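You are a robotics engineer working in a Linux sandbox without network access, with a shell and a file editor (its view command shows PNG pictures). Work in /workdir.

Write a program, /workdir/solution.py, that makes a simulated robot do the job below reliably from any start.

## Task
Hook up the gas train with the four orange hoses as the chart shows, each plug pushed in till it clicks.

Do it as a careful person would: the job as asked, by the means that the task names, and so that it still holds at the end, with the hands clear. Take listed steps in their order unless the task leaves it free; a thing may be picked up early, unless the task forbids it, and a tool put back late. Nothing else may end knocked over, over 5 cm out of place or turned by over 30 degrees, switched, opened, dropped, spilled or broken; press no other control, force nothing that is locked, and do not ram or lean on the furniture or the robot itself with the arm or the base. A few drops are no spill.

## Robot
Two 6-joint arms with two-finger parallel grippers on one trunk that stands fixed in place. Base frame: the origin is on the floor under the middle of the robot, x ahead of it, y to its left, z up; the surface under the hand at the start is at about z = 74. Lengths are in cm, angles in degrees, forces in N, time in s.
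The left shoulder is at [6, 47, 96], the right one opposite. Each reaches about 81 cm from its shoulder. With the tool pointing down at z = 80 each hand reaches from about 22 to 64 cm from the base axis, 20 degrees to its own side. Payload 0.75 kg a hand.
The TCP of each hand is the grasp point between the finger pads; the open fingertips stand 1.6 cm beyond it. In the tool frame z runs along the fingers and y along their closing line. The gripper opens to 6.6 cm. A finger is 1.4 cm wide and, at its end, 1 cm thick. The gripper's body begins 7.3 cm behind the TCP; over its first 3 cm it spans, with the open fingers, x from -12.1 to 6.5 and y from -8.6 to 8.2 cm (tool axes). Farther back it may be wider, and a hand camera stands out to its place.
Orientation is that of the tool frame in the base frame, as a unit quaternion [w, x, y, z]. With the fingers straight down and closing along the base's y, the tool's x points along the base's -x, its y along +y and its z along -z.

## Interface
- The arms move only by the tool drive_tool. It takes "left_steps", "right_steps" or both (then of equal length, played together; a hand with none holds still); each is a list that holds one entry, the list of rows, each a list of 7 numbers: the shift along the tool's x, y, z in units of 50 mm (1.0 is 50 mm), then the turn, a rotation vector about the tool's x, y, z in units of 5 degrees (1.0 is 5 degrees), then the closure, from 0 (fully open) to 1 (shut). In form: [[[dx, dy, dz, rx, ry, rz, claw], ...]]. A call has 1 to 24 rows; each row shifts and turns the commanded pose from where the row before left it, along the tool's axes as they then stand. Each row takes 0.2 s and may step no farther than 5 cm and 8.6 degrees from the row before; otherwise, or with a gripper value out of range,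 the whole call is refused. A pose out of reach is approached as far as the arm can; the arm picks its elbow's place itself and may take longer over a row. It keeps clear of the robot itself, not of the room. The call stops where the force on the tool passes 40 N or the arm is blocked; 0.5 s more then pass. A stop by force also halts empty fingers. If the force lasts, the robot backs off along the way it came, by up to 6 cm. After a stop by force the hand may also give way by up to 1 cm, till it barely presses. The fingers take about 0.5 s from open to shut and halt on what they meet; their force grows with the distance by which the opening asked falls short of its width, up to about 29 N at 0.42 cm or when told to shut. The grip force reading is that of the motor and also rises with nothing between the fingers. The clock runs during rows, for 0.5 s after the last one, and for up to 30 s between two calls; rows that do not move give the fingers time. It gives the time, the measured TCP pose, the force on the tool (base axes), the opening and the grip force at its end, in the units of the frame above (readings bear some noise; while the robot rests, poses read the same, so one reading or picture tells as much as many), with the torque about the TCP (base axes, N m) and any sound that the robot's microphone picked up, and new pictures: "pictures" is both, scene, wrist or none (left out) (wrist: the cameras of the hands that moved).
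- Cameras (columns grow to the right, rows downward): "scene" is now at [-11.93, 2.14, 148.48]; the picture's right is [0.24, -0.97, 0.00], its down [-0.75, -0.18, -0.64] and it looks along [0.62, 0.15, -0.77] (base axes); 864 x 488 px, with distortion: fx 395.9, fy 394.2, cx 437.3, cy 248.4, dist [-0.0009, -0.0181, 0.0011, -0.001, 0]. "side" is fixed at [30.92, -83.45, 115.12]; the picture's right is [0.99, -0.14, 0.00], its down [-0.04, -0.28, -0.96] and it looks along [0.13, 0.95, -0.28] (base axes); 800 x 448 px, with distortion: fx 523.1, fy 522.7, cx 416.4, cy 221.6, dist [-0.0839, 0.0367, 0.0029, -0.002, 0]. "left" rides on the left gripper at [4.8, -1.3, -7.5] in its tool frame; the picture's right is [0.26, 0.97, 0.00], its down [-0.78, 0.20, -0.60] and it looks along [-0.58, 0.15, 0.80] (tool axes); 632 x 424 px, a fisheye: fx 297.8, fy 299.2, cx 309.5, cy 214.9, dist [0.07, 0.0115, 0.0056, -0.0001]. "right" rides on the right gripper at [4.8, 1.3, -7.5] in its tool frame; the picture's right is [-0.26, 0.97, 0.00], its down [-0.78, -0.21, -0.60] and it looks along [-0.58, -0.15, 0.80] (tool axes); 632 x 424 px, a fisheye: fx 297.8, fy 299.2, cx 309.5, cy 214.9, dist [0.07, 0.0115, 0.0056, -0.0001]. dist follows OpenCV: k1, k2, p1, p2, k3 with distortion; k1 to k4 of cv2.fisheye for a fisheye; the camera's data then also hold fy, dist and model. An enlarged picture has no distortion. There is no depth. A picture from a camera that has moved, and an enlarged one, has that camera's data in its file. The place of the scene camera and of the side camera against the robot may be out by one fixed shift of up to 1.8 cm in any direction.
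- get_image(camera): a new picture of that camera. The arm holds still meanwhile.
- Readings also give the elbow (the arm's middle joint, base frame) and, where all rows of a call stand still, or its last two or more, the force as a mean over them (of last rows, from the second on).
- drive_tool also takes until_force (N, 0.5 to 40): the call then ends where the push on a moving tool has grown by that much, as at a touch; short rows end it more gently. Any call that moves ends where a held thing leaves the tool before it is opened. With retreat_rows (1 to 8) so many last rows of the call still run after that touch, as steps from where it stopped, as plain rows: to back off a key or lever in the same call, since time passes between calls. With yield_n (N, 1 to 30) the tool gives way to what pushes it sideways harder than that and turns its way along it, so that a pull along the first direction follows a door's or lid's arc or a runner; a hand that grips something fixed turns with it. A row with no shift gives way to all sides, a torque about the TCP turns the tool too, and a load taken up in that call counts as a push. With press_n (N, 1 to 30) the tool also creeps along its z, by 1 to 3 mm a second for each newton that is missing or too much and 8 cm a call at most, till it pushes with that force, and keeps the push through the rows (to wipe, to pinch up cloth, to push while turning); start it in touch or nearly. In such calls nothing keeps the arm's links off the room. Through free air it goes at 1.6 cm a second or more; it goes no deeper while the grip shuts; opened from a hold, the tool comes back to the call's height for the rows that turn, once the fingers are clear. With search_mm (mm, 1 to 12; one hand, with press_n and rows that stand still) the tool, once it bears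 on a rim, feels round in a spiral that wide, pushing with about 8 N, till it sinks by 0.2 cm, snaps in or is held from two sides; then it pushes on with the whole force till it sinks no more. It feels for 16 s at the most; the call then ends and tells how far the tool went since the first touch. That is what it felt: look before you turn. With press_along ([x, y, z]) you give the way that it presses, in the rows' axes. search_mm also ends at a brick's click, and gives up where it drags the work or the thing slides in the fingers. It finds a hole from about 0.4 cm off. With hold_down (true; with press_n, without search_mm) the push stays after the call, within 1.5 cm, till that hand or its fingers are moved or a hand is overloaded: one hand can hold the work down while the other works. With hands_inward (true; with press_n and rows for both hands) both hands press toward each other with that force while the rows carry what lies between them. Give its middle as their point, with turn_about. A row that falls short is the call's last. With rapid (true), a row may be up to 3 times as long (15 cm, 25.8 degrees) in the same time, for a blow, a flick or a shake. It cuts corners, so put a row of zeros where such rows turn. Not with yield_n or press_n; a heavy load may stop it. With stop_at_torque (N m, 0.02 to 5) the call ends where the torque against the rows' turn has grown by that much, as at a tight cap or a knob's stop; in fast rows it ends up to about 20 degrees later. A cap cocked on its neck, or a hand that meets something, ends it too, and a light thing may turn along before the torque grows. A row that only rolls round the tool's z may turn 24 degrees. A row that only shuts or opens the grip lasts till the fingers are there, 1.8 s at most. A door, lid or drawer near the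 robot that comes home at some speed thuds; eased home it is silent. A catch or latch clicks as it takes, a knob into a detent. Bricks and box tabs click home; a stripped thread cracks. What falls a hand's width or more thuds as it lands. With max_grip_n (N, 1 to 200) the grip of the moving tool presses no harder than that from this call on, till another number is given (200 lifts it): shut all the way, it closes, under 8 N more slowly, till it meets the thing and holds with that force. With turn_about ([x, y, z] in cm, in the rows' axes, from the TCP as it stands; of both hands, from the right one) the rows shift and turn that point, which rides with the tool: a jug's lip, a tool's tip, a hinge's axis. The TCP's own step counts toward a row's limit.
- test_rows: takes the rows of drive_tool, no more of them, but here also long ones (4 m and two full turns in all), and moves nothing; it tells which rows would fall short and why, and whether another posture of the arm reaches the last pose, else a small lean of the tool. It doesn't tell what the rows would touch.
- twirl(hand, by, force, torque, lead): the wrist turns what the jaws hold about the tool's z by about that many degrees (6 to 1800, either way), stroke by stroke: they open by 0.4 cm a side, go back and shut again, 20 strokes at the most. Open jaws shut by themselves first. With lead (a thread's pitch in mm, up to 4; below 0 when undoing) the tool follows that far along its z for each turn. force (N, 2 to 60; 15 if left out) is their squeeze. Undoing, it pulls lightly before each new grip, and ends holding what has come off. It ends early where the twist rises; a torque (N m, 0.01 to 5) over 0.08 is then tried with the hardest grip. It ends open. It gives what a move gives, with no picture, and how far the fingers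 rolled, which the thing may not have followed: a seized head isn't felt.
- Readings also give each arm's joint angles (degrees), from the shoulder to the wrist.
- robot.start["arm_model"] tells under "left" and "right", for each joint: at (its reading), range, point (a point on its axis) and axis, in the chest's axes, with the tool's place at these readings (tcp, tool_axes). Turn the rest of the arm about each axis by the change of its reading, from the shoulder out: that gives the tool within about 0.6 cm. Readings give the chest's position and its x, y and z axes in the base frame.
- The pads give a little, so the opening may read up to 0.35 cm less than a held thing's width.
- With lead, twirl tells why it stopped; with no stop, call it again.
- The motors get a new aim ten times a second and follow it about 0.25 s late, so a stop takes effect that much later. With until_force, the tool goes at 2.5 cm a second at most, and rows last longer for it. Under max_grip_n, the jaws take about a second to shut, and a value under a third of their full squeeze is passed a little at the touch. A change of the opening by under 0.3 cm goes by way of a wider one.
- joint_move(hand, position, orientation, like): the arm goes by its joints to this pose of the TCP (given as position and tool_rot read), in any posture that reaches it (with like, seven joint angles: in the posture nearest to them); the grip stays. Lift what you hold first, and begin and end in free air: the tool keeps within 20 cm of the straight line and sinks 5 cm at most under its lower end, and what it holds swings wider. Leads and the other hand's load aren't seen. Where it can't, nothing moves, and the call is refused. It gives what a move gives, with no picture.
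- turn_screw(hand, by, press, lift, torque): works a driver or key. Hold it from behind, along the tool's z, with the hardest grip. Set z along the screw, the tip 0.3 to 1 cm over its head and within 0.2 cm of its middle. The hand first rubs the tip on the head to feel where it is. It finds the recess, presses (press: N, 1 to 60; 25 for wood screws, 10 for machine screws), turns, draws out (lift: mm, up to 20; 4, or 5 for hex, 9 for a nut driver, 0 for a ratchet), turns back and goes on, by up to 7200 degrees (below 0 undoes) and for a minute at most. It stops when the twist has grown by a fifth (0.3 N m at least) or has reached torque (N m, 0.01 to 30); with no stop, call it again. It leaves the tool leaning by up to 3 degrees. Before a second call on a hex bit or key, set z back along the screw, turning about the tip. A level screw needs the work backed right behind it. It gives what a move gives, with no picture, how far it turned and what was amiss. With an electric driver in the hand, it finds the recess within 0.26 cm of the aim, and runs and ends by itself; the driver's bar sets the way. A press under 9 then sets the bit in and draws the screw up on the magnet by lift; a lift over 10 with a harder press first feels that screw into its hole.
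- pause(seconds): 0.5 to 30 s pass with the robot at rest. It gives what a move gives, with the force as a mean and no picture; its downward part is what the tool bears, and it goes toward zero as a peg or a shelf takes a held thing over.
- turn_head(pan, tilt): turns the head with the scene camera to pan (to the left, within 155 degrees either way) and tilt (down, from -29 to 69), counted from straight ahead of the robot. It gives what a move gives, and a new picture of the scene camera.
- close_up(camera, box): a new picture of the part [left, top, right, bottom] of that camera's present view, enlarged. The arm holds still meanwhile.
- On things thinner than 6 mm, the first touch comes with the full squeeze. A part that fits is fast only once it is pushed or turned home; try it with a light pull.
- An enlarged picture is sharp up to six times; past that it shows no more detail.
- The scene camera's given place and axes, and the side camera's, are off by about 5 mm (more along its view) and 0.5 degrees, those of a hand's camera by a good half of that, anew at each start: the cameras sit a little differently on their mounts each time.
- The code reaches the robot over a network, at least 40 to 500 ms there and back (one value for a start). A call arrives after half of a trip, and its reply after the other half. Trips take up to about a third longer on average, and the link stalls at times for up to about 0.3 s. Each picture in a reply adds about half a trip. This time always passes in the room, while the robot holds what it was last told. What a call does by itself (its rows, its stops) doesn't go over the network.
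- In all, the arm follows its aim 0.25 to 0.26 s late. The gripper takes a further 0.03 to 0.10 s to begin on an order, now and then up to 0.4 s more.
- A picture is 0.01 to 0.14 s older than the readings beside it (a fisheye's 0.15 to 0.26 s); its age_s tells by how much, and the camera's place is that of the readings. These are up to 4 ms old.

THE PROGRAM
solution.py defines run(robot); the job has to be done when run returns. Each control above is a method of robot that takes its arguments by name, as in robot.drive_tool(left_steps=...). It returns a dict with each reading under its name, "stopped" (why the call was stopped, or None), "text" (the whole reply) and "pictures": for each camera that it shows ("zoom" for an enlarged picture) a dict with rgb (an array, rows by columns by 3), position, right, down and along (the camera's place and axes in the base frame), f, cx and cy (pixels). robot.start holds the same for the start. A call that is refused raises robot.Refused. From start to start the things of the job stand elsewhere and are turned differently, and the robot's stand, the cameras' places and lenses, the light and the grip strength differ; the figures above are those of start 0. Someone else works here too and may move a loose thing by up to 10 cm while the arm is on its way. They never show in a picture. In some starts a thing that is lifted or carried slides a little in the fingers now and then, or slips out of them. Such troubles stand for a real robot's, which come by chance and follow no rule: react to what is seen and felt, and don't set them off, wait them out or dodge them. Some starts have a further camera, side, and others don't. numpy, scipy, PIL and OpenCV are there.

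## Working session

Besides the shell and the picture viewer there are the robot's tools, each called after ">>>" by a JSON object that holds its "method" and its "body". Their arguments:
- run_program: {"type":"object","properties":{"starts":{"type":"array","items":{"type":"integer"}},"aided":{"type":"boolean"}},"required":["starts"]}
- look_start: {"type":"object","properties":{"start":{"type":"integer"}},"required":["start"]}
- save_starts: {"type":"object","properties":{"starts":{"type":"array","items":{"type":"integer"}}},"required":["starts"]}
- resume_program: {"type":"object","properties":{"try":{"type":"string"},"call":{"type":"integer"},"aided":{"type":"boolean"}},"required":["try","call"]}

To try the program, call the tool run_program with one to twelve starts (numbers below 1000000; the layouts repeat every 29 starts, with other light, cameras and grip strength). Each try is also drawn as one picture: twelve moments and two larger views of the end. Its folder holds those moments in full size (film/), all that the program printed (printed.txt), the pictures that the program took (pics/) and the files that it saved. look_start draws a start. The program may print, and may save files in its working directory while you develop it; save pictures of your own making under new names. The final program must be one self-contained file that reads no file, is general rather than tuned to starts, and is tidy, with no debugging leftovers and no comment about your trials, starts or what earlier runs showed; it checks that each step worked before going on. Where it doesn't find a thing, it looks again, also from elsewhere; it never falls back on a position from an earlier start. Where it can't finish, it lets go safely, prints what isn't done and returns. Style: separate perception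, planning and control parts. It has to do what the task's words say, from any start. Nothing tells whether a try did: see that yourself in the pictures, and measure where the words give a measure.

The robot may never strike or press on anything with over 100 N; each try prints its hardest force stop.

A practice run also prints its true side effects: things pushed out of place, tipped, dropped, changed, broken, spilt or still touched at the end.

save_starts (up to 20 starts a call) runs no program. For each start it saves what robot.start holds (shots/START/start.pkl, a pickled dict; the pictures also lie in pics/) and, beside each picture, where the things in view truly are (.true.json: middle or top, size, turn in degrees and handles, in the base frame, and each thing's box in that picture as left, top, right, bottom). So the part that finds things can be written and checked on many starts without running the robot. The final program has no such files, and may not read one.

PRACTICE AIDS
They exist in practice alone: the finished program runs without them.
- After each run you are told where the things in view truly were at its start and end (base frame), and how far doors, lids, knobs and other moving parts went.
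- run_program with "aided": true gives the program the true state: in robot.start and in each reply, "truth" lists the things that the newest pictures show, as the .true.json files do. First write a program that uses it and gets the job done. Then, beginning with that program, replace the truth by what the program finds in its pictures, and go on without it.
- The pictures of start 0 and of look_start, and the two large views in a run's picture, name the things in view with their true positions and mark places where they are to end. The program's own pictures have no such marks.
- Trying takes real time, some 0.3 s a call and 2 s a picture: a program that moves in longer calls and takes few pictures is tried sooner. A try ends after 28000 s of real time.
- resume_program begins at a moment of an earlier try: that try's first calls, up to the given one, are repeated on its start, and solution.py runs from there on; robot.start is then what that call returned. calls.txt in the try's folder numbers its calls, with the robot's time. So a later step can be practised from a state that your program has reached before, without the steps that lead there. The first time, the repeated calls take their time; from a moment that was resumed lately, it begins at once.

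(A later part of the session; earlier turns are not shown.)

```bash
cd /workdir; cat src/20_bench.py src/10_rack.py; cat devlog.py mk.sh seg.sh show.sh ed.py
```

```text
# ----------------------------------------------------------------------------
# Perception: hoses that lie on the bench
# ----------------------------------------------------------------------------
TRACE_STEP = 0.5


def orangeness(rgb):
    """1 on a hose, 0 elsewhere."""
    r, g, b = np.moveaxis(np.asarray(rgb, np.float32) + 4.0, -1, 0)
    return (np.clip(((r - b) / r - 0.42) / 0.2, 0, 1) * np.clip((0.72 - g / r) / 0.1, 0, 1)
            * np.clip(((g - b) / r - 0.05) / 0.08, 0, 1))


def greenness(rgb):
    """The bench's colour, alike in light and shade."""
    r, g, b = np.moveaxis(np.log(np.asarray(rgb, np.float32) + 4.0), -1, 0)
    return g - (r + b) / 2


class Hose:
    """A hose on the bench: its centre line from its first plug on, the plugs that show, and
    how strongly the picture says that something lies across it."""

    def __init__(self, line, plugs, covered):
        self.line, self.plugs, self.covered = line, plugs, covered

    def shifted(self, shift):
        return Hose(self.line + shift, [plug.shifted(shift) for plug in self.plugs], self.covered)

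    def from_each_end(self):
        both = [self, Hose(self.line[::-1], self.plugs[::-1], self.covered)]
        return both[:len(self.plugs)]


class BenchMap:
    """A part of the bench as seen from straight above."""

    STEP = 0.0625

    def __init__(self, view, low, high, level=BENCH_Z + 0.75, hidden=None):
        self.origin = np.array([*low[:2], level])
        xs, ys = (np.arange(a, b, self.STEP) for a, b in zip(low[:2], high[:2]))
        pixels = view.project(np.stack(np.meshgrid(xs, ys, [level], indexing="ij"), -1)[:, :, 0])
        self.seen = np.all((pixels > 0) & (pixels < view.size - 1), -1)
        if hidden is not None:
            self.seen &= sample(hidden, pixels) == 0
        self.rgb = blurred(sample(view.rgb, pixels), 0.05 / self.STEP)
        self.orange = (orangeness(self.rgb) * self.seen).astype(np.float32)
        near = (blurred(self.orange, 1.5 / self.STEP) > 0.02) & self.seen
        if not near.any():
            near = ~near
        value, green = self.rgb.mean(-1), greenness(self.rgb)
        darker = np.clip((0.9 - value / (np.percentile(value[near], 70) + 1)) / 0.15, 0, 1)
        greyer = np.clip((np.percentile(green[near], 70) - green - 0.03) / 0.05, 0, 1)
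        self.dark = (darker * greyer * (1 - self.orange) * self.seen).astype(np.float32)
        self.glow = np.maximum(self.rgb[..., 0] - self.rgb[..., 2], 0) * self.orange
        ridge = blurred(self.glow, 0.12 / self.STEP)
        full = np.percentile(np.append(ridge[self.orange > 0.9], 1.0), 85)
        self.ridge = np.minimum(ridge / full, 1.0).astype(np.float32)

    def at(self, image, points):
        return sample(image, (np.asarray(points)[..., 1::-1] - self.origin[1::-1]) / self.STEP)

    def spots(self, mask, every):
        return np.argwhere(mask[::every, ::every]) * every * self.STEP + self.origin[:2]

    def plug_score(self, middles, headings):
        nose = np.stack([np.cos(headings), np.sin(headings)], -1)[:, None]
        side = nose[..., ::-1] * [-1, 1]

        def mean(image, alongs, sides):
            a, s = np.array(list(itertools.product(alongs, sides))).T
            return self.at(image, middles[:, None] + a[:, None] * nose + s[:, None] * side).mean(-1)

        lengthwise = np.linspace(-1.1, 1.1, 7)
        body = mean(self.dark, lengthwise, np.linspace(-0.62, 0.62, 5))
        flanks = [mean(self.dark, lengthwise, (s, 1.15 * s)) for s in (-1.15, 1.15)]
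        ends = mean(self.dark, (-1.55, 1.55), (-0.65, 0.0, 0.65))
        hose = mean(self.orange, (-2.3, -2.7, -3.1), (-0.35, 0.0, 0.35))
        ferrule = mean(self.orange, (-1.4, -1.7), (-0.2, 0.0, 0.2))
        return body * (1 - 0.25 * sum(flanks) - 0.5 * ends) * np.minimum(hose / 0.55, 1) - 0.4 * ferrule

    def find_plugs(self):
        solid = blurred(self.dark, 0.45 / self.STEP) > 0.6
        beside = ndimage.maximum_filter(self.orange, int(5.5 / self.STEP)) > 0.8
        spots = self.spots(solid & beside, 3)
        if not len(spots):
            return []
        headings = np.radians(np.arange(0, 360, 10))
        scores = np.array([self.plug_score(spots, np.full(len(spots), h)) for h in headings])
        score, heading = scores.max(0), headings[scores.argmax(0)]
        fine = np.array(list(itertools.product(np.linspace(-0.2, 0.2, 7), np.linspace(-0.2, 0.2, 7),
                                               np.radians(np.arange(-9, 10, 3)))))
        plugs = []
        while score.max() > 0.45:
            k = score.argmax()
            tries = np.append(spots[k], heading[k]) + fine
            weights = np.exp(60 * self.plug_score(tries[:, :2], tries[:, 2]).astype(float))
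            x, y, h = weights @ tries / weights.sum()
            plugs.append(Pose([x, y, self.origin[2]], frame_along(heading_vector(np.degrees(h)), UP)))
            score[np.linalg.norm(spots - spots[k], axis=1) < 1.45] = 0
        return plugs

    def trace(self, plug, others):
        """Follow the hose from a plug; gives its centre line and the plug at its far end."""
        step, turns = TRACE_STEP, np.radians([-14, -8, -3, 0, 3, 8, 14])
        start = plug.along(FERRULE_END)[:2]
        paths = (start + np.outer(np.linspace(-0.4, 0.4, 5), plug.axes[:2, 1]))[:, None]
        headings, costs = np.full(5, np.radians(heading_of(-plug.axis))), np.zeros(5)
        best = (np.inf, None, None)
        for count in range(1, int((HOSE_LENGTH + 1.5) / step) + 1):
            parent = np.repeat(np.arange(len(paths)), len(turns))
            bend = np.tile(turns, len(paths))
            headings = headings[parent] + bend
            forward = np.stack([np.cos(headings), np.sin(headings)], -1)
            ends = paths[parent, -1] + step * forward
            costs = costs[parent] + 1 - self.at(self.ridge, ends) + 12 * bend ** 2
            order = np.argsort(costs)
            cells = np.round(np.c_[ends / 0.1, headings / 0.1][order]) @ [4e6, 1e3, 1]
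            keep = order[np.sort(np.unique(cells, return_index=True)[1])[:700]]
            paths = np.concatenate([paths[parent[keep]], ends[keep, None]], 1)
            headings, costs, forward = headings[keep], costs[keep], forward[keep]
            short = HOSE_LENGTH - count * step
            if abs(short) < step / 2 and costs[0] + 14 < best[0]:
                best = (costs[0] + 14, paths[0], None)
            for other in others if abs(short) <= 1.5 else ():
                miss = np.linalg.norm(paths[:, -1] - other.along(FERRULE_END)[:2], axis=1)
                total = costs + 4 * miss ** 2 + 20 * (1 - forward @ other.axis[:2]) + short ** 2
                if total.min() < best[0]:
                    best = (total.min(), paths[total.argmin()], other)
        return best

    def covering(self, line):
        """The deepest dark stroke across the middle of a hose."""
        dense = ndimage.zoom(line, (6, 1), order=1)[8:-8]
        side = unit(np.gradient(dense, axis=0))[:, ::-1] * [-1, 1]
        glow = np.max([self.at(self.glow, dense + s * side) for s in (-0.08, 0.0, 0.08)], 0)
        glow = ndimage.gaussian_filter1d(glow, 0.8)
        return float(np.max(1 - glow / (ndimage.percentile_filter(glow, 70, 90) + 1e-3)))

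    def find_hoses(self):
        plugs = self.find_plugs()
        traces = [(*self.trace(p, [q for q in plugs if q is not p]), p) for p in plugs]
        hoses, used = [], set()
        for _, line, far, near in sorted(traces, key=lambda t: t[0]):
            if id(near) in used:
                continue
            ends = [near] if far is None or id(far) in used else [near, far]
            used.update(id(p) for p in ends)
            visible = line[:np.flatnonzero(self.at(self.orange, line) > 0.5).max(initial=6) + 1]
            level = np.full(len(visible), BENCH_Z + HOSE_R)
            hoses.append(Hose(np.c_[visible, level], ends, self.covering(visible)))
        return hoses

    def shift_from(self, hoses, reach):
        """How far hoses that another camera saw must be moved to lie as this map shows them."""
        orange = self.spots(self.orange > 0.8, 4)
        lines = np.concatenate([hose.line for hose in hoses])[:, :2]
        known = [plug for hose in hoses for plug in hose.plugs]
        best, plugs = (0.5, None), self.find_plugs()
        for here, there in itertools.product(plugs, known):
            shift = (here.point - there.point) * [1, 1, 0]
            if np.linalg.norm(shift) < reach and here.axis @ there.axis > 0.92:
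                near = orange[np.linalg.norm(orange - here.point[:2], axis=1) < 12]
                misses = distances(near - shift[:2], lines)
                agreement = np.mean(np.clip(1.5 - misses, 0, 1)) - 0.01 * np.linalg.norm(shift)
                best = max(best, (agreement, shift), key=lambda option: option[0])
        return best[1], plugs

    def snap_to_hose(self, line, reach):
        """The sideways shift that lays a short piece of centre line on the hose, if one is there."""
        side = np.cross(UP, unit(line[-1] - line[0]))
        shifts = np.arange(-reach, reach + 0.01, 0.05)
        widths = np.linspace(-HOSE_R, HOSE_R, 7)
        places = line + (shifts[:, None] + widths)[..., None, None] * side
        scores = self.at(self.orange, places).mean((1, 2))
        if scores.max() < 0.4:
            return None
        peak = shifts[np.argmax(scores - 0.1 * np.abs(shifts))]
        weights = scores ** 2 * (np.abs(shifts - peak) < 0.5)
        return side * (weights @ shifts) / weights.sum()


def find_arch(view, lines):
    """Of the lines on which a hose may hang, given by name, the one that the picture shows."""
    apart = ndimage.distance_transform_edt(orangeness(blurred(view.rgb, 1.0)) < 0.5).astype(np.float32)
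    return min(lines, key=lambda name: np.minimum(
        sample(apart, view.project(lines[name])) / view.scale_at(lines[name]), 3.0).mean())


# ----------------------------------------------------------------------------
# Perception: the rack
# ----------------------------------------------------------------------------
def colour_masks(rgb):
    r, g, b = np.moveaxis(np.asarray(rgb, np.float32), -1, 0)
    return {"red": r > 0.72 * (g + b), "blue": b > 0.7 * (r + g),
            "white": np.min(rgb, -1) > 0.68 * np.max(rgb, -1)}


def colour_name(rgb):
    return next((name for name, shows in colour_masks(rgb).items() if shows), None)


def find_holes(view):
    """The places and colours of open ports: dark holes in coloured tops."""
    step = 0.08
    xs, ys = np.arange(36, 64, step), np.arange(-46, 46, step)
    grid = np.stack(np.meshgrid(xs, ys, [PORT_Z], indexing="ij"), -1)[:, :, 0]
    top = blurred(sample(view.rgb, view.project(grid)), 0.1 / step)
    value = top.max(-1)
    shifts = [np.round(0.75 / step * heading_vector(a)[:2]).astype(int) for a in range(0, 360, 30)]
    ring = np.array([np.roll(value, shift, (0, 1)) for shift in shifts])
    depth = blurred((np.sort(ring, 0)[1] - value) / (ring.mean(0) + 20), 0.08 / step)
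    peaks = (depth == ndimage.maximum_filter(depth, int(1.5 / step))) & (depth > 0.2)
    holes = []
    for i, j in np.argwhere(peaks & view.shows(grid, 8)):
        around = np.array([top[(i + a) % len(xs), (j + b) % len(ys)] for a, b in shifts])
        names = [colour_name(rgb) for rgb in around]
        colour = colour_name(np.median(around, 0))
        if colour and names.count(colour) >= 9:
            holes.append((grid[i, j], colour))
    return holes


def open_ports(view, ports):
    """The ports whose holes show."""
    return {k for place, colour in find_holes(view) for k, port in enumerate(ports)
            if colour == PORTS[k][1] and np.linalg.norm(place - port) < 0.5}


def find_ports(view):
    """The eight ports, left to right: the rack's row, laid through the holes that show."""
    holes = find_holes(view)
    places = np.array([hole[0] for hole in holes]).reshape(-1, 3)
    fits = np.array([[hole[1] == colour for hole in holes] for _, colour in PORTS])
    options = np.argwhere(fits)
    best = []
    for (i, a), (j, b) in itertools.combinations(options, 2):
        span = PORT_OFFSETS[j] - PORT_OFFSETS[i]
        if span < 20:
            continue
        along = (places[b] - places[a]) / span
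        if abs(np.linalg.norm(along) - 1) > 0.06 or along[1] > -0.8:
            continue
        row = places[a] + np.outer(PORT_OFFSETS - PORT_OFFSETS[i], along)
        misses = np.linalg.norm(row[:, None] - places, axis=-1) + 9.0 * ~fits
        matched = [(k, misses[k].argmin()) for k in range(len(PORTS)) if misses[k].min() < 0.4]
        best = max(best, matched, key=len)
    if len(best) < 6:
        return None
    ports, seen = np.array(best).T
    along, first = np.polyfit(PORT_OFFSETS[ports], places[seen], 1)
    return first + np.outer(PORT_OFFSETS, along)


def true_to_scale(view, ports):
    """The row's known length tells how high the camera truly is: its shift, and the ports from there."""
    stretch = np.linalg.norm(ports[-1] - ports[0]) / PORT_OFFSETS[-1]
    rays = (ports - view.pose.point) / stretch
    shift = (PORT_Z - rays[0, 2] - view.pose.point[2]) * UP
    return shift, view.pose.point + shift + rays




# ---- dev logging ----
import pickle as _pk, time as _tm
np.set_printoptions(precision=2,suppress=True,linewidth=220)
_S={'n':0,'pic':0,'t':0,'truth':[],'rec':[],'last':None}
_LOG=open('log.txt','w'); _print=print
def _p(*a): _print(f"[{_S['n']:3d} {_S['t']:5.0f}s]",*a,file=_LOG,flush=True)
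def print(*a): _p(*a); _print(f"[{_S['n']}]",' '.join(map(str,a))[:90])
class _Spy:
    def __init__(s,robot): s._r=robot; s.start=robot.start; s.Refused=robot.Refused
    def __getattr__(s,name):
        f=getattr(s._r,name)
        def g(**k):
            r=f(**k); _S['n']+=1; _S['t']=r.get('time',_S['t'])
            T=r.get('truth')
            if T and r.get('pictures'): _S['truth']=[t for t in (T['things'] if isinstance(T,dict) else T) if t['name']=='hose plug']
            if name in('drive_tool','joint_move','pause'):
                _S['last']=r
                x=[l for l in r['text'].split('\n') if not l.startswith(('left_','right_','time','chest','head','stops so far')) and 'joints allow' not in l]
                hs=[h for h in HANDS if h+'_steps' in k or k.get('hand')==h]
                _p('   ',' | '.join(f"{h[0]} {np.array(r[h+'_position'])} F{np.round(r[h+'_wrist_force']).astype(int)} w{r[h+'_width']} q{np.round(r[h+'_joint angles']).astype(int)[[0,1,3,4,5,6]]}" for h in hs),x or '')
            return r
        return g
def _near(p):
    if not _S['truth']: return ''
    t=min(_S['truth'],key=lambda t:np.linalg.norm(np.array(t['centre'])-p)); return f"true {t['centre']} yaw {t['yaw']} tilt {t['tilt']}"
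def _wrapfit(cls,name):
    f=getattr(cls,name); depth=_S.setdefault('d',[0])
    def g(self,guess,*a,**k):
        depth[0]+=1; t=_tm.process_time(); r=f(self,guess,*a,**k); depth[0]-=1
        if depth[0]==0:
            _p(cls.__name__,name,'None' if r is None else f"{r.point} {r.axis} s{r.score:.2f} d{r.point-guess.point}",_near(guess.point if r is None else r.point) if cls is PlugFinder else '')
            L=_S['last']
            _S['rec'].append(dict(cls=cls.__name__,fn=name,n=_S['n'],cam=self.view.pose.point,centre=self.view.centre,guess=(guess.point,guess.axes),args=a,colour=getattr(self,'colour',None),res=r and (r.point,r.axes,float(r.score)),truth=_S['truth'],
                 tools={h:(L[h+'_position'],L[h+'_tool_rot'],L[h+'_width']) for h in HANDS}))
            _pk.dump(_S['rec'],open('rec.pkl','wb'))
        return r
    setattr(cls,name,g)
for _c in (PlugFinder,PortFinder):
    for _n in ('find','refine','locate'): _wrapfit(_c,_n)
_pi=PortFinder.__init__
def _pinit(self,view,colour): _pi(self,view,colour); self.colour=colour
PortFinder.__init__=_pinit
def _wrap(cls,name,show=None):
    f=cls.__dict__[name]; st=isinstance(f,staticmethod); f=f.__func__ if st else f
    def g(*a,**k):
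        if show is None: _p('==',name,[x for x in a if isinstance(x,(int,float,str))])
        r=f(*a,**k)
        if show: _p(name,show(r,*a))
        return r
    setattr(cls,name,staticmethod(g) if st else g)
for _n in list(Job.__dict__):
    if _n in ('survey_by_hand','pinch_hose','touch_bench','take_plug','spot_hanging_plug','hand_over','plug_in','recover','finish_link','begin_link','swing_forward','push_home','unplug','bring_within_reach'): _wrap(Job,_n)
_wrap(BenchMap,'shift_from',lambda r,*a:(r[0],[p.point[:2] for p in r[1]]))
_wrap(BenchMap,'snap_to_hose',lambda r,*a:r)
_wrap(BenchMap,'find_hoses',lambda r,*a:[([p.point[:2].round(1).tolist() for p in h.plugs],round(h.covered,2)) for h in r])
def _sight(r,job,arm,port,held,mouth,*a):
    held,mouth=held.pose,mouth.pose; P=arm.pose@held; n=P.along(NOSE_END)-mouth.point; ah=unit(across(arm.pose.axis,mouth.axis)); B=np.array([ah,np.cross(mouth.axis,ah),mouth.axis])
    return f"nose(ahead,left,up) {B@n} tilt {np.degrees(B@P.axis)[:2].round(0)} held {GRIPPED_PLUG.local(held.point)} {np.degrees(GRIPPED_PLUG.axes.T@held.axis)[:2].round(0)}"
_wrap(Job,'sight',_sight)
_wrap(Job,'line_up',lambda r,*a:(a[-1],r))
_op=open_ports
def open_ports(*a):
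    r=_op(*a); _p('OPEN',sorted(r)); return r
_fa=find_arch
def find_arch(*a):
    r=_fa(*a); _p('ARCH',r); return r
_pl=plan_link
def plan_link(*a):
    t=_tm.process_time(); p=_pl(*a)
    if p: _p('PLAN',p.link,p.hand,'heading',p.heading,'arch',p.arch,'pinch',p.pinch.spot,'long',p.pinch.long_end,'hd',round(p.pinch.heading),'tip',p.pinch.tip,'lean',p.pinch.lean,'open',round(p.pinch.opening,1),'cpu',round(_tm.process_time()-t,1))
    return p
_run=run
def run(robot):
    try: _run(_Spy(robot))
    except Exception as e:
        import traceback; _p(traceback.format_exc()); print('CRASH',repr(e))
#!/bin/sh
cd /workdir; cat src/*.py > solution.py
[ "$1" = final ] || cat devlog.py >> solution.py
[ -n "$2" ] && cat $2 >> solution.py
python3 -c "import ast;ast.parse(open('/workdir/solution.py').read())"
#!/bin/sh
awk -F'[][]' -v a=$2 -v b=$3 '{split($2,x," "); if (x[1]>=a && x[1]<=b) print}' runs/$1/log.txt | cut -c1-${4:-230}
#!/bin/sh
for d in "$@"; do echo "--- $d"; grep "PLAN\|Setback\|Not done\|ARCH\|swing\|unplug\|bring_\|stopped\|pop\|thud\|Trace" $d/log.txt | cut -c1-140; grep line_up $d/log.txt | sed 's/.*line_up ((\(.*\)), .*/\1/' | sort | uniq -c | tr '\n' ';'; echo; done
def sub(f,a,b):
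    f='/workdir/'+f; s=open(f).read(); assert s.count(a)==1,(f,a,s.count(a)); open(f,'w').write(s.replace(a,b))
def between(f,a,b,new):
    f='/workdir/'+f; s=open(f).read(); i=s.index(a); j=s.index(b,i) if b else len(s); open(f,'w').write(s[:i]+new+s[j:])
```

```bash
cd /workdir; cat src/30_fit.py; ./show.sh runs/028*
```

```text
# ----------------------------------------------------------------------------
# Perception: fitting the outline of a plug or a port to a close picture
# ----------------------------------------------------------------------------
DARK, PLAIN, FAINT = 0.3, -0.12, -0.05


def ring(radius, level, angles):
    level = np.broadcast_to(level, np.shape(angles))
    return np.stack([radius * np.cos(angles), radius * np.sin(angles), level], -1)


def flanks(eye, radius, low, high):
    """The two sides of a cylinder that show against the background, for eyes in its frame."""
    angles = np.arctan2(eye[:, 1:2], eye[:, :1]) + half_turn(eye, radius) * [-1, 1]
    return np.stack([ring(radius, low, angles), ring(radius, high, angles)], 2)


def half_turn(eye, radius):
    return np.arccos(np.clip(radius / np.hypot(eye[:, :1], eye[:, 1:2]), 0, 1))


def rim(eye, radius, level, near, pieces=4):
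    """The near or the far arc of a circle, as chords."""
    facing, half = np.arctan2(eye[:, 1:2], eye[:, :1]), half_turn(eye, radius)
    middle, half = (facing, half) if near else (facing + np.pi, np.pi - half)
    grow = 1 + (np.pi / pieces) ** 2 / 12
    points = ring(radius * grow, level, middle + half * np.linspace(-1, 1, pieces + 1))
    return np.stack([points[:, :-1], points[:, 1:]], 2)


def end_rim(eye, radius, level, outward, pieces=4):
    """The arc of a cylinder's end that shows against the background."""
    hidden = (eye[:, 2] - level) * outward < 0
    return np.where(hidden[:, None, None, None], rim(eye, radius, level, True, pieces),
                    rim(eye, radius, level, False, pieces))


def shared(total, shown):
    return total * shown / (shown.sum(1, keepdims=True) + 1e-6)


def plug_outline(eye):
    """A plug's edges in its own frame, as groups of (ends, weight, a level inside, rounding,
    the step in brightness of a clear edge: above 0 if it is dark inside, below 0 if either way)."""
    angles = np.arange(7) * np.pi / 3
    facing = eye @ ring(1.0, 0.0, angles[:6] + np.pi / 6).T > HEX_R * np.sqrt(0.75)
    long = np.stack([ring(HEX_R, level, angles[:6]) for level in (0.15 - HEX_END, HEX_END - 0.15)], 1)
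    fronts, backs = (np.stack([ring(HEX_END_R, level, angles[:6]), ring(HEX_END_R, level, angles[1:])], 1)
                     for level in (HEX_END, -HEX_END))
    before = np.roll(facing, 1, axis=1)
    ridges = 1.0 * (facing & before)
    front_rim, back_rim = 1.0 * (facing != (eye[:, 2:] > HEX_END)), 1.0 * (facing != (eye[:, 2:] < -HEX_END))
    return [(long[None], 1.0 * (facing != before), 0.0, 0.0, DARK),
            (long[None], shared(0.6, ridges), 0.0, 0.0, FAINT),
            (fronts[None], shared(1.4, front_rim), 0.0, 0.0, DARK),
            (backs[None], shared(1.1, back_rim), 0.0, 0.0, DARK),
            (flanks(eye, NOSE_R, HEX_END + 0.25, NOSE_END - 0.2), 0.8, 0.0, 0.0, PLAIN),
            (end_rim(eye, NOSE_END_R, NOSE_END, 1, 3), 0.15, 0.0, 0.0, PLAIN),
            (flanks(eye, FERRULE_R, FERRULE_END + 0.05, -HEX_END - 0.25), 0.25, 0.0, 0.0, PLAIN)]


def port_outline(eye):
    """The same for a port, whose frame has z upward from the middle of its top."""
    return [(flanks(eye, PORT_R, 0.2 - PORT_H, -0.15), 1.5, -1.0, 0.0, PLAIN),
            (rim(eye, PORT_R - PORT_ROUND, -PORT_ROUND, False, 6), 0.3, -1.0, PORT_ROUND, PLAIN),
            (rim(eye, PORT_R - PORT_ROUND, PORT_ROUND - PORT_H, True, 6), 0.25, -1.0, PORT_ROUND, PLAIN),
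            (rim(eye, HOLE_R, 0.0, True), 0.3, 0.0, 0.0, DARK),
            (rim(eye, HOLE_R, 0.0, False), 0.3, 0.0, 0.0, DARK)]


class OutlineFitter:
    """Moves a model about till its outline lies on the picture's edges."""

    def __init__(self, view):
        self.view = view
        self.log = np.log(view.rgb.astype(np.float32) + 20.0)
        self.smooth = blurred(view.rgb, 2.0)
        self.levels = {}
        self.random = np.random.default_rng(0)

    def level(self, reach):
        """The picture, blurred to suit samples that lie so many pixels off an edge."""
        if reach not in self.levels:
            self.levels[reach] = blurred(self.log, 0.5 * reach)
        return self.levels[reach]

    def pixels(self, points, axes, local):
        """Where places given in each candidate's own frame lie in the picture."""
        local = np.broadcast_to(local, (len(points), *np.shape(local)[1:]))
        world = local.reshape(len(points), -1, 3) @ np.swapaxes(axes, 1, 2) + points[:, None]
        return self.view.project(world).reshape(*local.shape[:-1], 2)

    def cover(self, mask, points, axes, local):
        """The mask's mean over these places of each candidate."""
        return sample(mask, self.pixels(points, axes, np.asarray(local, float)[None])).mean(1)

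    def edges(self, outline, points, axes, count):
        """Spots along each candidate's edges, with outward normals, weights and kinds."""
        groups = outline(np.einsum("nij,ni->nj", axes, self.view.pose.point - points))
        shapes = [(len(points), group[0].shape[1]) for group in groups]
        ends = np.concatenate([np.broadcast_to(g[0], (*s, 2, 3)) for g, s in zip(groups, shapes)], 1)
        weight, inner, rounding, kind = (
            np.concatenate([np.broadcast_to(g[k], s) for g, s in zip(groups, shapes)], 1) for k in (1, 2, 3, 4))
        a, b = np.moveaxis(self.pixels(points, axes, ends), 2, 0)
        normal = unit(b - a)[..., ::-1] * [-1, 1]
        inner = self.pixels(points, axes, inner[..., None] * UP)
        normal *= np.sign(np.sum(((a + b) / 2 - inner) * normal, -1, keepdims=True))
        outward = normal * (rounding * self.view.scale_at(points)[:, None])[..., None]
        spots = (a + outward)[:, :, None] + ((np.arange(count) + 0.5) / count)[:, None] * (b - a)[:, :, None]
        return spots, normal[:, :, None], weight, kind

    def change(self, spots, normal, kind, reach):
        """How much the picture changes across each edge, from 0 to 1."""
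        image = self.level(reach)
        inside = np.all((spots > 1) & (spots < self.view.size - 2), -1, keepdims=True)
        step = ((sample(image, spots + reach * normal) - sample(image, spots - reach * normal)) * inside).mean(-2)
        return np.where(kind > 0, step.mean(-1), -np.sqrt((step ** 2).mean(-1))) / kind

    def contrast(self, outline, points, axes, reach, count=4):
        spots, normal, weight, kind = self.edges(outline, points, axes, count)
        change = self.change(spots, normal, kind, reach)
        return (weight * change / (np.abs(change) + 1)).sum(1) / weight.sum(1)

    def search(self, merit, guess, spread, widths, rounds=6, crowd=160):
        """Cross-entropy search about the guess. spread: three shifts and three turns in its axes;
        widths: how far off the outline the picture is sampled, stage by stage, in cm."""
        mean, covariance = np.zeros(6), np.eye(6)
        ranks = np.log(crowd / 4 + 0.5) - np.log(np.arange(1, crowd // 4 + 1))
        ranks /= ranks.sum()
        for width in widths:
            reach = max(1.5, round(width * self.view.scale_at(guess.point), 1))
            for _ in range(rounds):
                tries = self.random.multivariate_normal(mean, covariance, crowd)
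                scores = merit(*candidates(guess, tries * spread), reach) - 0.002 * (tries ** 2).sum(1)
                best = tries[np.argsort(-scores)[:len(ranks)]]
                covariance = 0.3 * covariance + 0.7 * ((best - mean).T * ranks) @ (best - mean)
                mean = ranks @ best
        points, axes = candidates(guess, mean[None] * spread)
        return Pose(points[0], axes[0], float(merit(points, axes, reach)[0]))

    def nearest_edges(self, outline, fit, reach):
        """For short pieces of the outline: where the picture has an edge beside them, and how sure."""
        spots, normal, weight, kind = (a[0] for a in self.edges(outline, fit.point[None], fit.axes[None], 24))
        spots, normal = spots.reshape(-1, 4, 6, 2), normal[:, None]
        shifts = np.arange(-reach, reach + 0.01, 0.25)
        change = self.change(spots + shifts[:, None, None, None, None] * normal, normal, kind[:, None], 1.0)
        peak = change.max(0)
        pull = np.clip(change - 0.8 * peak, 0, None) * (np.abs(shifts[:, None, None] - shifts[change.argmax(0)]) < 1.6)
        shift = (pull * shifts[:, None, None]).sum(0) / (pull.sum(0) + 1e-9)
        sure = np.clip(peak, 0, None) / (np.abs(peak) + 0.7) * (np.abs(shift) < reach - 0.6)
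        return spots.mean(2) + shift[..., None] * normal[:, :, 0], normal[:, :, 0], sure * weight[:, None]

    def polish(self, outline, fit, spread):
        """Least squares on the edges beside the outline, to a fraction of a pixel."""
        step = np.zeros(6)
        for reach in (5.0, 3.0, 2.5):
            found, normal, sure = self.nearest_edges(outline, Pose(*(a[0] for a in candidates(fit, step[None] * spread))), reach)
            for _ in range(4):
                steps = step + np.vstack([np.zeros(6), 1e-3 * np.eye(6)])
                spots = self.edges(outline, *candidates(fit, steps * spread), 4)[0]
                misses = np.sum((spots - found) * normal, -1).reshape(7, -1)
                slopes = (misses[1:] - misses[0]) / 1e-3
                weights = 4 * sure.ravel() / (1 + (misses[0] / (0.25 * reach)) ** 2)
                step -= np.linalg.solve((slopes * weights) @ slopes.T + np.eye(6), (slopes * weights) @ misses[0] + step)
        points, axes = candidates(fit, step[None] * spread)
        return Pose(points[0], axes[0], float(self.contrast(outline, points, axes, 2.0, 12)[0]))


def candidates(guess, steps):
    """Points and axes of the guess when shifted, tilted and rolled by each of these steps."""
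    tilts = Rotation.from_rotvec(np.radians(steps[:, 3:] * [1, 1, 0]))
    rolls = Rotation.from_rotvec(np.radians(steps[:, 3:] * [0, 0, 1]))
    return guess.point + steps[:, :3] @ guess.axes.T, guess.axes @ (tilts * rolls).as_matrix()


def on_axis(*levels):
    return np.outer(levels, UP)


def inside(radius, *levels):
    return np.concatenate([ring(radius, level, np.arange(6) * np.pi / 3) for level in levels])


def distinct_best(points, scores, count, apart):
    """The best few candidates that lie so far from one another."""
    scores, chosen = scores.copy(), []
    while len(chosen) < count and scores.max() > -np.inf:
        chosen.append(scores.argmax())
        scores[np.linalg.norm(points - points[chosen[-1]], axis=1) < apart] = -np.inf
    return chosen


class PlugFinder(OutlineFitter):
    """A plug is a grey hexagon at the end of an orange hose."""

    def __init__(self, view):
        super().__init__(view)
        self.orange = orangeness(self.smooth).astype(np.float32)
        top, low = self.smooth.max(-1), self.smooth.min(-1)
        darker = 0.65 - top / np.percentile(top, 90)
        self.grey = np.clip((0.45 - (top - low) / (top + 20)) / 0.15, 0, 1) * np.clip(darker / 0.2, 0, 1)
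        self.grey = self.grey.astype(np.float32)

    def colours(self, points, axes):
        hose = self.cover(self.orange, points, axes, inside(0.15, FERRULE_END - 0.35, FERRULE_END - 0.8))
        ferrule = self.cover(self.orange, points, axes, on_axis(-1.4, -1.65))
        body = self.cover(self.grey, points, axes, inside(0.55, -0.95, 0.0, 0.95))
        return (0.3 + 0.7 * hose) * (1 - 0.7 * ferrule) * body

    def merit(self, points, axes, reach):
        return self.contrast(plug_outline, points, axes, reach) + 0.25 * self.colours(points, axes)

    def refine(self, guess, doubt=1.0):
        """The plug near a guess that is good to about doubt times 2 mm and 5 degrees."""
        ray = guess.point - self.view.pose.point
        facing = frame_along(guess.axis, ray)
        roll = heading_of(facing.T @ guess.axes[:, 0])
        spread = np.array([0.35 * doubt, 0.15 * doubt, 0.15 * doubt, 4 * doubt, 5 * doubt, 12.0])
        start = Pose(guess.point, facing @ turn(UP, (roll + 30) % 60 - 30))
        widths = [width for width in (0.2, 0.1, 0.05) if width <= 0.16 * doubt + 0.02]
        return self.polish(plug_outline, self.search(self.merit, start, spread, widths), spread)

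    def locate(self, guess):
        """A plug that should be just there, but may have rolled or slid."""
        fits = [self.refine(Pose(guess.point, guess.axes @ turn(UP, roll)), doubt) for roll, doubt in ((0, 1.0), (30, 2.0))]
        if max(fit.score for fit in fits) < 0.45:
            fits.append(self.find(guess, 2.0))
        return max((fit for fit in fits if fit and fit.score > 0.3), key=lambda fit: fit.score, default=None)

    def find(self, guess, radius):
        """The plug within the radius of the guess, or None."""
        depth = self.view.pose.local(guess.point)[2]
        every = max(1, int(0.16 * self.view.scale_at(guess.point)))
        anchors = np.argwhere(self.orange[::every, ::every] > 0.7)[:, ::-1] * every
        ray = guess.point - self.view.pose.point
        found = []
        for farther, lean in itertools.product(np.linspace(-0.7, 0.7, 5) * min(radius, 0.4 * depth), range(-50, 51, 10)):
            frame = frame_along(turn(ray, lean) @ guess.axis, ray)
            points = self.view.at_depth(anchors, depth + farther) + (0.3 - FERRULE_END) * frame[:, 2]
            points = points[np.linalg.norm(points - guess.point, axis=1) < radius]
            if len(points):
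                axes = np.repeat(frame[None], len(points), 0)
                best = np.argsort(-self.colours(points, axes))[:60]
                found.append((points[best], axes[best]))
        if not found:
            return None
        points, axes = (np.concatenate(parts) for parts in zip(*found))
        reach = max(1.5, round(0.2 * self.view.scale_at(guess.point), 1))
        scores = self.merit(points, axes, reach) + 0.25 * self.colours(points, axes)
        best = self.best_of([Pose(points[k], axes[k]) for k in distinct_best(points, scores, 3, 1.0)], (0, 20, -20), 2.5)
        best = max(best, self.best_of([best] * 3, (0, 20, -20), 2.0), key=lambda fit: fit.score)
        return best if best.score > 0.3 and np.linalg.norm(best.point - guess.point) < 1.3 * radius else None

    def best_of(self, guesses, rolls, doubt):
        fits = [self.refine(Pose(guess.point, guess.axes @ turn(UP, roll)), doubt) for guess, roll in zip(guesses, rolls)]
        for fit in fits:
            fit.score *= self.colours(fit.point[None], fit.axes[None])[0] ** 0.3
        return max(fits, key=lambda fit: fit.score)


class PortFinder(OutlineFitter):
    """A port is a coloured upright cylinder with a dark hole."""

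    def __init__(self, view, colour):
        super().__init__(view)
        self.mask = colour_masks(self.smooth)[colour].astype(np.float32)
        self.value = self.smooth.max(-1)

    def colours(self, points, axes):
        top = sample(self.value, self.pixels(points, axes, inside(0.62, 0.0)[None]))
        hole = 1 - self.cover(self.value, points, axes, inside(0.15, 0.0)) / (np.sort(top, 1)[:, 1:4].mean(1) + 1)
        return self.cover(self.mask, points, axes, inside(0.7, -0.4, -1.1, -1.8)) * np.clip(hole / 0.4, 0, 1)

    def merit(self, points, axes, reach):
        return self.contrast(port_outline, points, axes, reach) + 0.25 * self.colours(points, axes)

    def refine(self, guess, doubt=1.0):
        """The port near a guess that is good to about doubt times 2 mm."""
        start = Pose(guess.point, frame_along(guess.axis, guess.point - self.view.pose.point))
        spread = np.array([0.25 * doubt, 0.12 * doubt, 0.12 * doubt, 1.5 * doubt, 1.5 * doubt, 0.0])
        widths = [width for width in (0.16, 0.08, 0.04) if width <= 0.1 * doubt]
        fit = self.polish(port_outline, self.search(self.merit, start, spread, widths), spread)
        fit.score *= self.cover(self.mask, fit.point[None], fit.axes[None], inside(0.65, -0.7, -1.5))[0]
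        return fit

    def locate(self, guess, radius):
        """The port at the guess, or within the radius of it if that is above 0."""
        fit = None if radius else self.refine(guess)
        return fit if fit and fit.score > 0.5 else self.find(guess, radius or 1.0)

    def find(self, guess, radius):
        """The port within the radius of the guess and about as high, or None."""
        ray = guess.point - self.view.pose.point
        fine, coarse = (np.arange(-radius, radius + 0.01, step) for step in (0.15, 0.4))
        shifts = np.array(list(itertools.product(fine, fine, coarse))) @ frame_along(ray, UP).T
        points = guess.point + shifts[(np.abs(shifts[:, 2]) < 1.4) & (np.linalg.norm(shifts, axis=1) < 1.2 * radius)]
        axes = np.repeat(guess.axes[None], len(points), 0)
        best = np.argsort(-self.colours(points, axes))[:1500]
        points, axes = points[best], axes[best]
        scores = self.merit(points, axes, round(0.15 * self.view.scale_at(guess.point), 1))
        fits = [self.refine(Pose(points[k], guess.axes), 2.0) for k in distinct_best(points, scores, 4, 0.7)]
        best = max(fits, key=lambda fit: fit.score - 0.02 * shortfall(8.0, angle_between(fit.axis, UP)))
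        return best if best.score > 0.35 else None


class Average:
    """The mean of several sightings of one thing. It starts afresh when the thing has clearly moved."""

    def __init__(self, guess, trust):
        self.pose, self.count, self.trust = guess, 0, trust

    def add(self, pose):
        """The guess counts as so many sightings of the axis as it is trusted, and as none of the place."""
        if np.linalg.norm(pose.point - self.pose.point) > 0.35:
            self.count = 0
        if angle_between(pose.axis, self.pose.axis) > 12.0:
            self.trust = 0
        self.count, self.trust = min(self.count + 1, 4), min(self.trust + 1, 6)
        axis = self.pose.axis + (pose.axis - self.pose.axis) / self.trust
        self.pose = Pose(self.pose.point + (pose.point - self.pose.point) / self.count, frame_along(axis, pose.axes[:, 0]))


--- runs/028_start12
[  3     5s] PLAN (0, 2) right heading 20 arch 132.0 pinch [31.09 18.7  74.37] long 24.5 hd -75 tip 0 lean 10 open 2.8 cpu 1.2
[ 64   117s] ARCH 171
[ 64   117s] == swing_forward [2, 171]
[ 89   172s] ARCH 135
[122   232s] PLAN (1, 3) right heading 20 arch 132.0 pinch [29.75  6.89 74.37] long 22.5 hd -102 tip 0 lean 0 open 2.8 cpu 1.3
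[190   369s] Setback: the plug could not be lined up with the red port of the washer
[195   381s] Setback: a pose was out of reach
[197   383s] Setback: a pose was out of reach
[199   385s] Setback: a pose was out of reach
[201   387s] Setback: a pose was out of reach
[203   389s] Setback: a pose was out of reach
[205   391s] Setback: a pose was out of reach
[207   393s] Setback: a pose was out of reach
[209   395s] Setback: a pose was out of reach
[211   397s] Setback: a pose was out of reach
[213   399s] Setback: a pose was out of reach
[215   401s] Setback: a pose was out of reach
[217   403s] Setback: a pose was out of reach
[219   405s] Setback: a pose was out of reach
[221   407s] Setback: a pose was out of reach
[223   409s] Setback: a pose was out of reach
[225   411s] Setback: a pose was out of reach
[227   413s] Setback: a pose was out of reach
[229   415s] Setback: a pose was out of reach
[231   417s] Setback: a pose was out of reach
[233   419s] Setback: a pose was out of reach
[235   421s] Setback: a pose was out of reach
[237   423s] Setback: a pose was out of reach
[239   425s] Setback: a pose was out of reach
[241   427s] Setback: a pose was out of reach
[243   429s] Setback: a pose was out of reach
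[245   431s] Setback: a pose was out of reach
[247   433s] Setback: a pose was out of reach
[249   435s] Setback: a pose was out of reach
[251   437s] Setback: a pose was out of reach
[253   439s] Setback: a pose was out of reach
[255   441s] Setback: a pose was out of reach
[257   443s] Setback: a pose was out of reach
[259   445s] Setback: a pose was out of reach
[261   447s] Setback: a pose was out of reach
[263   448s] Setback: a pose was out of reach
[265   450s] Setback: a pose was out of reach
[267   452s] Setback: a pose was out of reach
[269   454s] Setback: a pose was out of reach
[271   456s] Setback: a pose was out of reach
[273   458s] Setback: a pose was out of reach
[275   460s] Setback: a pose was out of reach
[277   462s] Setback: a pose was out of reach
[279   464s] Setback: a pose was out of reach
[281   466s] Setback: a pose was out of reach
[283   468s] Setback: a pose was out of reach
[285   470s] Setback: a pose was out of reach
[285   470s] Not done: the red port of the trap is not joined to the red port of the washer.
[285   470s] Not done: the white port of the washer is not joined to the red port of the dryer.
[285   470s] Not done: the white port of the dryer is not joined to the red port of the bubbler.
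      3 0.22, 0.0;
--- runs/028_start2
[  3     5s] PLAN (0, 2) right heading 20 arch 132.0 pinch [31.05  7.94 74.37] long 23.5 hd -96 tip 0 lean 0 open 2.8 cpu 0.8
[ 61   128s] ARCH 120
[ 94   195s] PLAN (1, 3) right heading 15 arch 132.0 pinch [36.09 -0.49 74.37] long 23.5 hd -88 tip 0 lean 10 open 2.8 cpu 1.3
[149   311s] ARCH 147
[183   380s] PLAN (4, 5) right heading 10 arch 132.0 pinch [ 29.93 -10.    74.37] long 24.5 hd -54 tip 15 lean -10 open 2.8 cpu 1.6
[266   538s] ARCH 150
[299   609s] PLAN (6, 7) right heading -5 arch 120.0 pinch [25.56 -3.16 74.37] long 23.5 hd -88 tip 15 lean -26 open 2.8 cpu 1.1
[311   633s]     l [27.41 -5.86 77.14] F[0 1 6] w2.74 q[ 58  58  56  33  68 -40] ['stopped in row 3 (left hand): the force on the tool passe
[311   633s] Setback: stopped in row 3 (left hand): the force on the tool passed its limit at 46 N (the readings are from after the stop); t
[318   645s] PLAN (6, 7) right heading -5 arch 120.0 pinch [25.7  -5.12 74.37] long 21.5 hd -83 tip 15 lean -26 open 2.8 cpu 1.1
[330   668s]     l [27.67 -7.84 77.2 ] F[-1  2  3] w2.85 q[ 59  60  52  33  67 -33] ['stopped in row 3 (left hand): the force on the tool pa
[330   668s] Setback: stopped in row 3 (left hand): the force on the tool passed its limit at 45 N (the readings are from after the stop); t
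[337   681s] PLAN (6, 7) right heading -5 arch 120.0 pinch [26.03 -7.09 74.37] long 19.5 hd -82 tip 15 lean -26 open 2.8 cpu 1.1
[349   706s]     l [28.2  -9.8  77.22] F[-1  2  2] w2.9 q[ 59  65  42  32  70 -28] ['stopped in row 4 (left hand): the force on the tool pas
[349   706s] Setback: stopped in row 4 (left hand): the force on the tool passed its limit at 49 N (the readings are from after the stop); t
[356   718s] PLAN (6, 7) right heading -5 arch 120.0 pinch [26.21 -9.1  74.37] long 17.5 hd -88 tip 15 lean -20 open 2.8 cpu 1.0
[364   737s] Setback: a pose was out of reach
[371   750s] PLAN (6, 7) right heading -5 arch 120.0 pinch [25.59 -2.97 74.37] long 23.5 hd -89 tip 15 lean -26 open 2.8 cpu 1.2
[383   773s]     l [27.43 -5.63 77.16] F[0 1 6] w2.84 q[ 58  58  56  32  69 -40] ['stopped in row 3 (left hand): the force on the tool passe
[383   773s] Setback: stopped in row 3 (left hand): the force on the tool passed its limit at 41 N (the readings are from after the stop); t
[390   785s] PLAN (6, 7) right heading -5 arch 120.0 pinch [25.76 -5.12 74.37] long 21.5 hd -84 tip 15 lean -26 open 2.8 cpu 1.1
[401   808s]     l [27.73 -7.73 77.22] F[0 2 4] w2.84 q[ 58  61  51  33  69 -33] ['stopped in row 3 (left hand): the force on the tool passe
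[401   808s] Setback: stopped in row 3 (left hand): the force on the tool passed its limit at 41 N (the readings are from after the stop); t
[408   820s] PLAN (6, 7) right heading -5 arch 120.0 pinch [26.04 -7.07 74.37] long 19.5 hd -82 tip 15 lean -26 open 2.8 cpu 1.0
[420   844s]     l [28.16 -9.76 77.25] F[-1  5  2] w2.94 q[ 59  65  41  32  71 -28] ['stopped in row 4 (left hand): the force on the tool pa
[420   844s] Setback: stopped in row 4 (left hand): the force on the tool passed its limit at 46 N (the readings are from after the stop); t
[427   857s] PLAN (6, 7) right heading -5 arch 120.0 pinch [26.22 -8.95 74.37] long 17.5 hd -84 tip 15 lean -20 open 2.8 cpu 1.0
[443   886s]     l [ 27.84 -11.72  77.07] F[-5 10  2] w2.77 q[ 62  65  41  27  65 -28] ['stopped in row 3 (left hand): the force on the tool
[443   886s] Setback: stopped in row 3 (left hand): the force on the tool passed its limit at 49 N (the readings are from after the stop); t
[450   899s] PLAN (6, 7) right heading -5 arch 120.0 pinch [25.55 -3.12 74.37] long 23.5 hd -90 tip 15 lean -26 open 2.8 cpu 0.9
[462   922s]     l [27.45 -5.76 77.17] F[0 0 4] w2.77 q[ 58  59  55  33  70 -41] ['stopped in row 3 (left hand): the force on the tool passe
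[462   922s] Setback: stopped in row 3 (left hand): the force on the tool passed its limit at 43 N (the readings are from after the stop); t
[469   934s] PLAN (6, 7) right heading -5 arch 120.0 pinch [25.71 -5.01 74.37] long 21.5 hd -86 tip 15 lean -26 open 2.8 cpu 1.0
[481   959s]     l [27.81 -7.64 77.19] F[-2  4  4] w2.82 q[ 58  61  50  32  69 -35] ['stopped in row 4 (left hand): the force on the tool pa
[481   959s] Setback: stopped in row 4 (left hand): the force on the tool passed its limit at 47 N (the readings are from after the stop); t
[488   971s] PLAN (6, 7) right heading -5 arch 120.0 pinch [26.03 -7.09 74.37] long 19.5 hd -81 tip 15 lean -26 open 2.8 cpu 0.9
[501   996s]     l [28.23 -9.87 77.26] F[-5  9  1] w2.57 q[ 59  63  45  33  67 -28] ['stopped in row 3 (left hand): the force on the tool pa
[501   996s] Setback: stopped in row 3 (left hand): the force on the tool passed its limit at 49 N (the readings are from after the stop); t
[508  1009s] PLAN (6, 7) right heading -5 arch 120.0 pinch [26.24 -9.07 74.37] long 17.5 hd -87 tip 15 lean -20 open 2.8 cpu 0.6
[518  1029s] Setback: a pose was out of reach
[525  1042s] PLAN (6, 7) right heading -5 arch 120.0 pinch [25.57 -3.1  74.37] long 23.5 hd -88 tip 15 lean -26 open 2.8 cpu 0.5
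[533  1059s] Setback: the hand met something
[538  1070s] Not done: the white port of the dryer is not joined to the red port of the bubbler.
      6 0.22, 0.0;      1 0.44, 0.0;
--- runs/028_start3
[  3     5s] PLAN (4, 5) left heading -15 arch -132.0 pinch [33.45 -3.78 74.37] long 23.5 hd 105 tip 0 lean 0 open 2.8 cpu 1.3
[ 79   157s] ARCH -108
[ 79   157s] == swing_forward [4, -108]
[ 96   197s] ARCH -129
[134   272s] PLAN (1, 3) left heading -5 arch -130.0 pinch [37.45 -5.27 74.37] long 22.5 hd 83 tip 0 lean 0 open 2.8 cpu 2.2
[188   382s] ARCH -129
[225   458s] PLAN (6, 7) right heading 0 arch 125.0 pinch [43.16 21.76 74.37] long 23.5 hd -83 tip 0 lean 20 open 2.8 cpu 2.0
[285   582s] ARCH 126
[328   672s] PLAN (0, 2) left heading 5 arch -120.0 pinch [26.35 -2.65 74.37] long 22.5 hd 81 tip 0 lean 20 open 2.8 cpu 1.3
[346   701s]     r [28.56 -4.17 75.69] F[ 3  4 -1] w0.0 q[ 55  49  76  19  66 -36] ['stopped in row 4 (right hand): the held thing left the 
[346   701s] Setback: stopped in row 4 (right hand): the held thing left the tool; the commanded pose is now the measured one
[352   712s] PLAN (0, 2) left heading 5 arch -120.0 pinch [26.1  -0.78 74.37] long 20.5 hd 85 tip 0 lean 20 open 2.8 cpu 1.2
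[369   740s] Setback: the fingers did not close on one hose
[375   751s] PLAN (0, 2) left heading 5 arch -120.0 pinch [25.41 -4.08 74.37] long 23.5 hd 83 tip 0 lean 26 open 2.8 cpu 1.2
[392   780s] Setback: the fingers did not close on one hose
[398   790s] PLAN (0, 2) right heading 35 arch 132.0 pinch [25.98 15.92 74.37] long 24.5 hd -97 tip 0 lean -20 open 2.8 cpu 1.2
[462   920s] ARCH 129
      8 0.22, 0.0;      2 0.44, 0.0;
--- runs/028_start9
[  3     6s] PLAN (4, 5) right heading 15 arch 132.0 pinch [35.04 16.51 74.37] long 22.5 hd -101 tip 0 lean 0 open 2.0 cpu 1.2
[ 60   128s] ARCH 117
[104   219s] PLAN (1, 3) left heading -5 arch -130.0 pinch [31.28 -8.43 74.37] long 23.5 hd 107 tip 0 lean 0 open 2.8 cpu 1.6
[161   340s] ARCH -105
[161   340s] == swing_forward [1, -105]
[181   388s] ARCH -120
[215   460s] PLAN (6, 7) right heading 10 arch 132.0 pinch [37.56 25.44 74.37] long 23.5 hd -83 tip 0 lean 10 open 2.8 cpu 2.1
[272   583s] ARCH 153
[306   659s] PLAN (0, 2) left heading 5 arch -120.0 pinch [26.31 -7.21 74.37] long 21.5 hd 83 tip 0 lean 20 open 2.8 cpu 1.2
[324   691s] Setback: the fingers did not close on one hose
[330   702s] PLAN (0, 2) left heading 5 arch -120.0 pinch [26.42 -5.63 74.37] long 19.5 hd 87 tip 0 lean 20 open 2.8 cpu 1.2
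[347   733s] Setback: the fingers did not close on one hose
[353   744s] PLAN (0, 2) left heading 5 arch -120.0 pinch [25.93 -9.48 74.37] long 23.5 hd 82 tip 0 lean 20 open 2.8 cpu 1.1
[370   774s] Setback: the fingers did not close on one hose
[376   784s] PLAN (0, 2) left heading 5 arch -120.0 pinch [25.99 -3.99 74.37] long 17.5 hd 98 tip 0 lean 20 open 2.8 cpu 1.3
[394   818s] Setback: the fingers did not close on one hose
[401   831s] PLAN (0, 2) left heading 5 arch -120.0 pinch [ 25.57 -11.02  74.37] long 24.5 hd 83 tip 0 lean 26 open 2.8 cpu 1.1
[418   861s] Setback: the fingers did not close on one hose
[424   873s] PLAN (0, 2) left heading 5 arch -120.0 pinch [25.9  -7.84 74.37] long 20.5 hd 84 tip 0 lean 20 open 2.8 cpu 1.1
[442   904s] Setback: the fingers did not close on one hose
[448   915s] PLAN (0, 2) left heading 5 arch -120.0 pinch [ 25.15 -11.11  74.37] long 23.5 hd 82 tip 0 lean 20 open 2.8 cpu 1.2
[466   946s] Setback: the fingers did not close on one hose
[472   957s] PLAN (0, 2) right heading 45 arch 132.0 pinch [25.28  7.12 74.37] long 22.5 hd -90 tip 0 lean -26 open 2.8 cpu 1.3
[488   986s] Setback: the fingers did not close on one hose
[494   998s] PLAN (0, 2) left heading 5 arch -120.0 pinch [25.79 -9.44 74.37] long 21.5 hd 81 tip 0 lean 26 open 2.8 cpu 0.6
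[553  1119s] ARCH -114
      8 0.22, 0.0;      2 0.44, 0.0;
```

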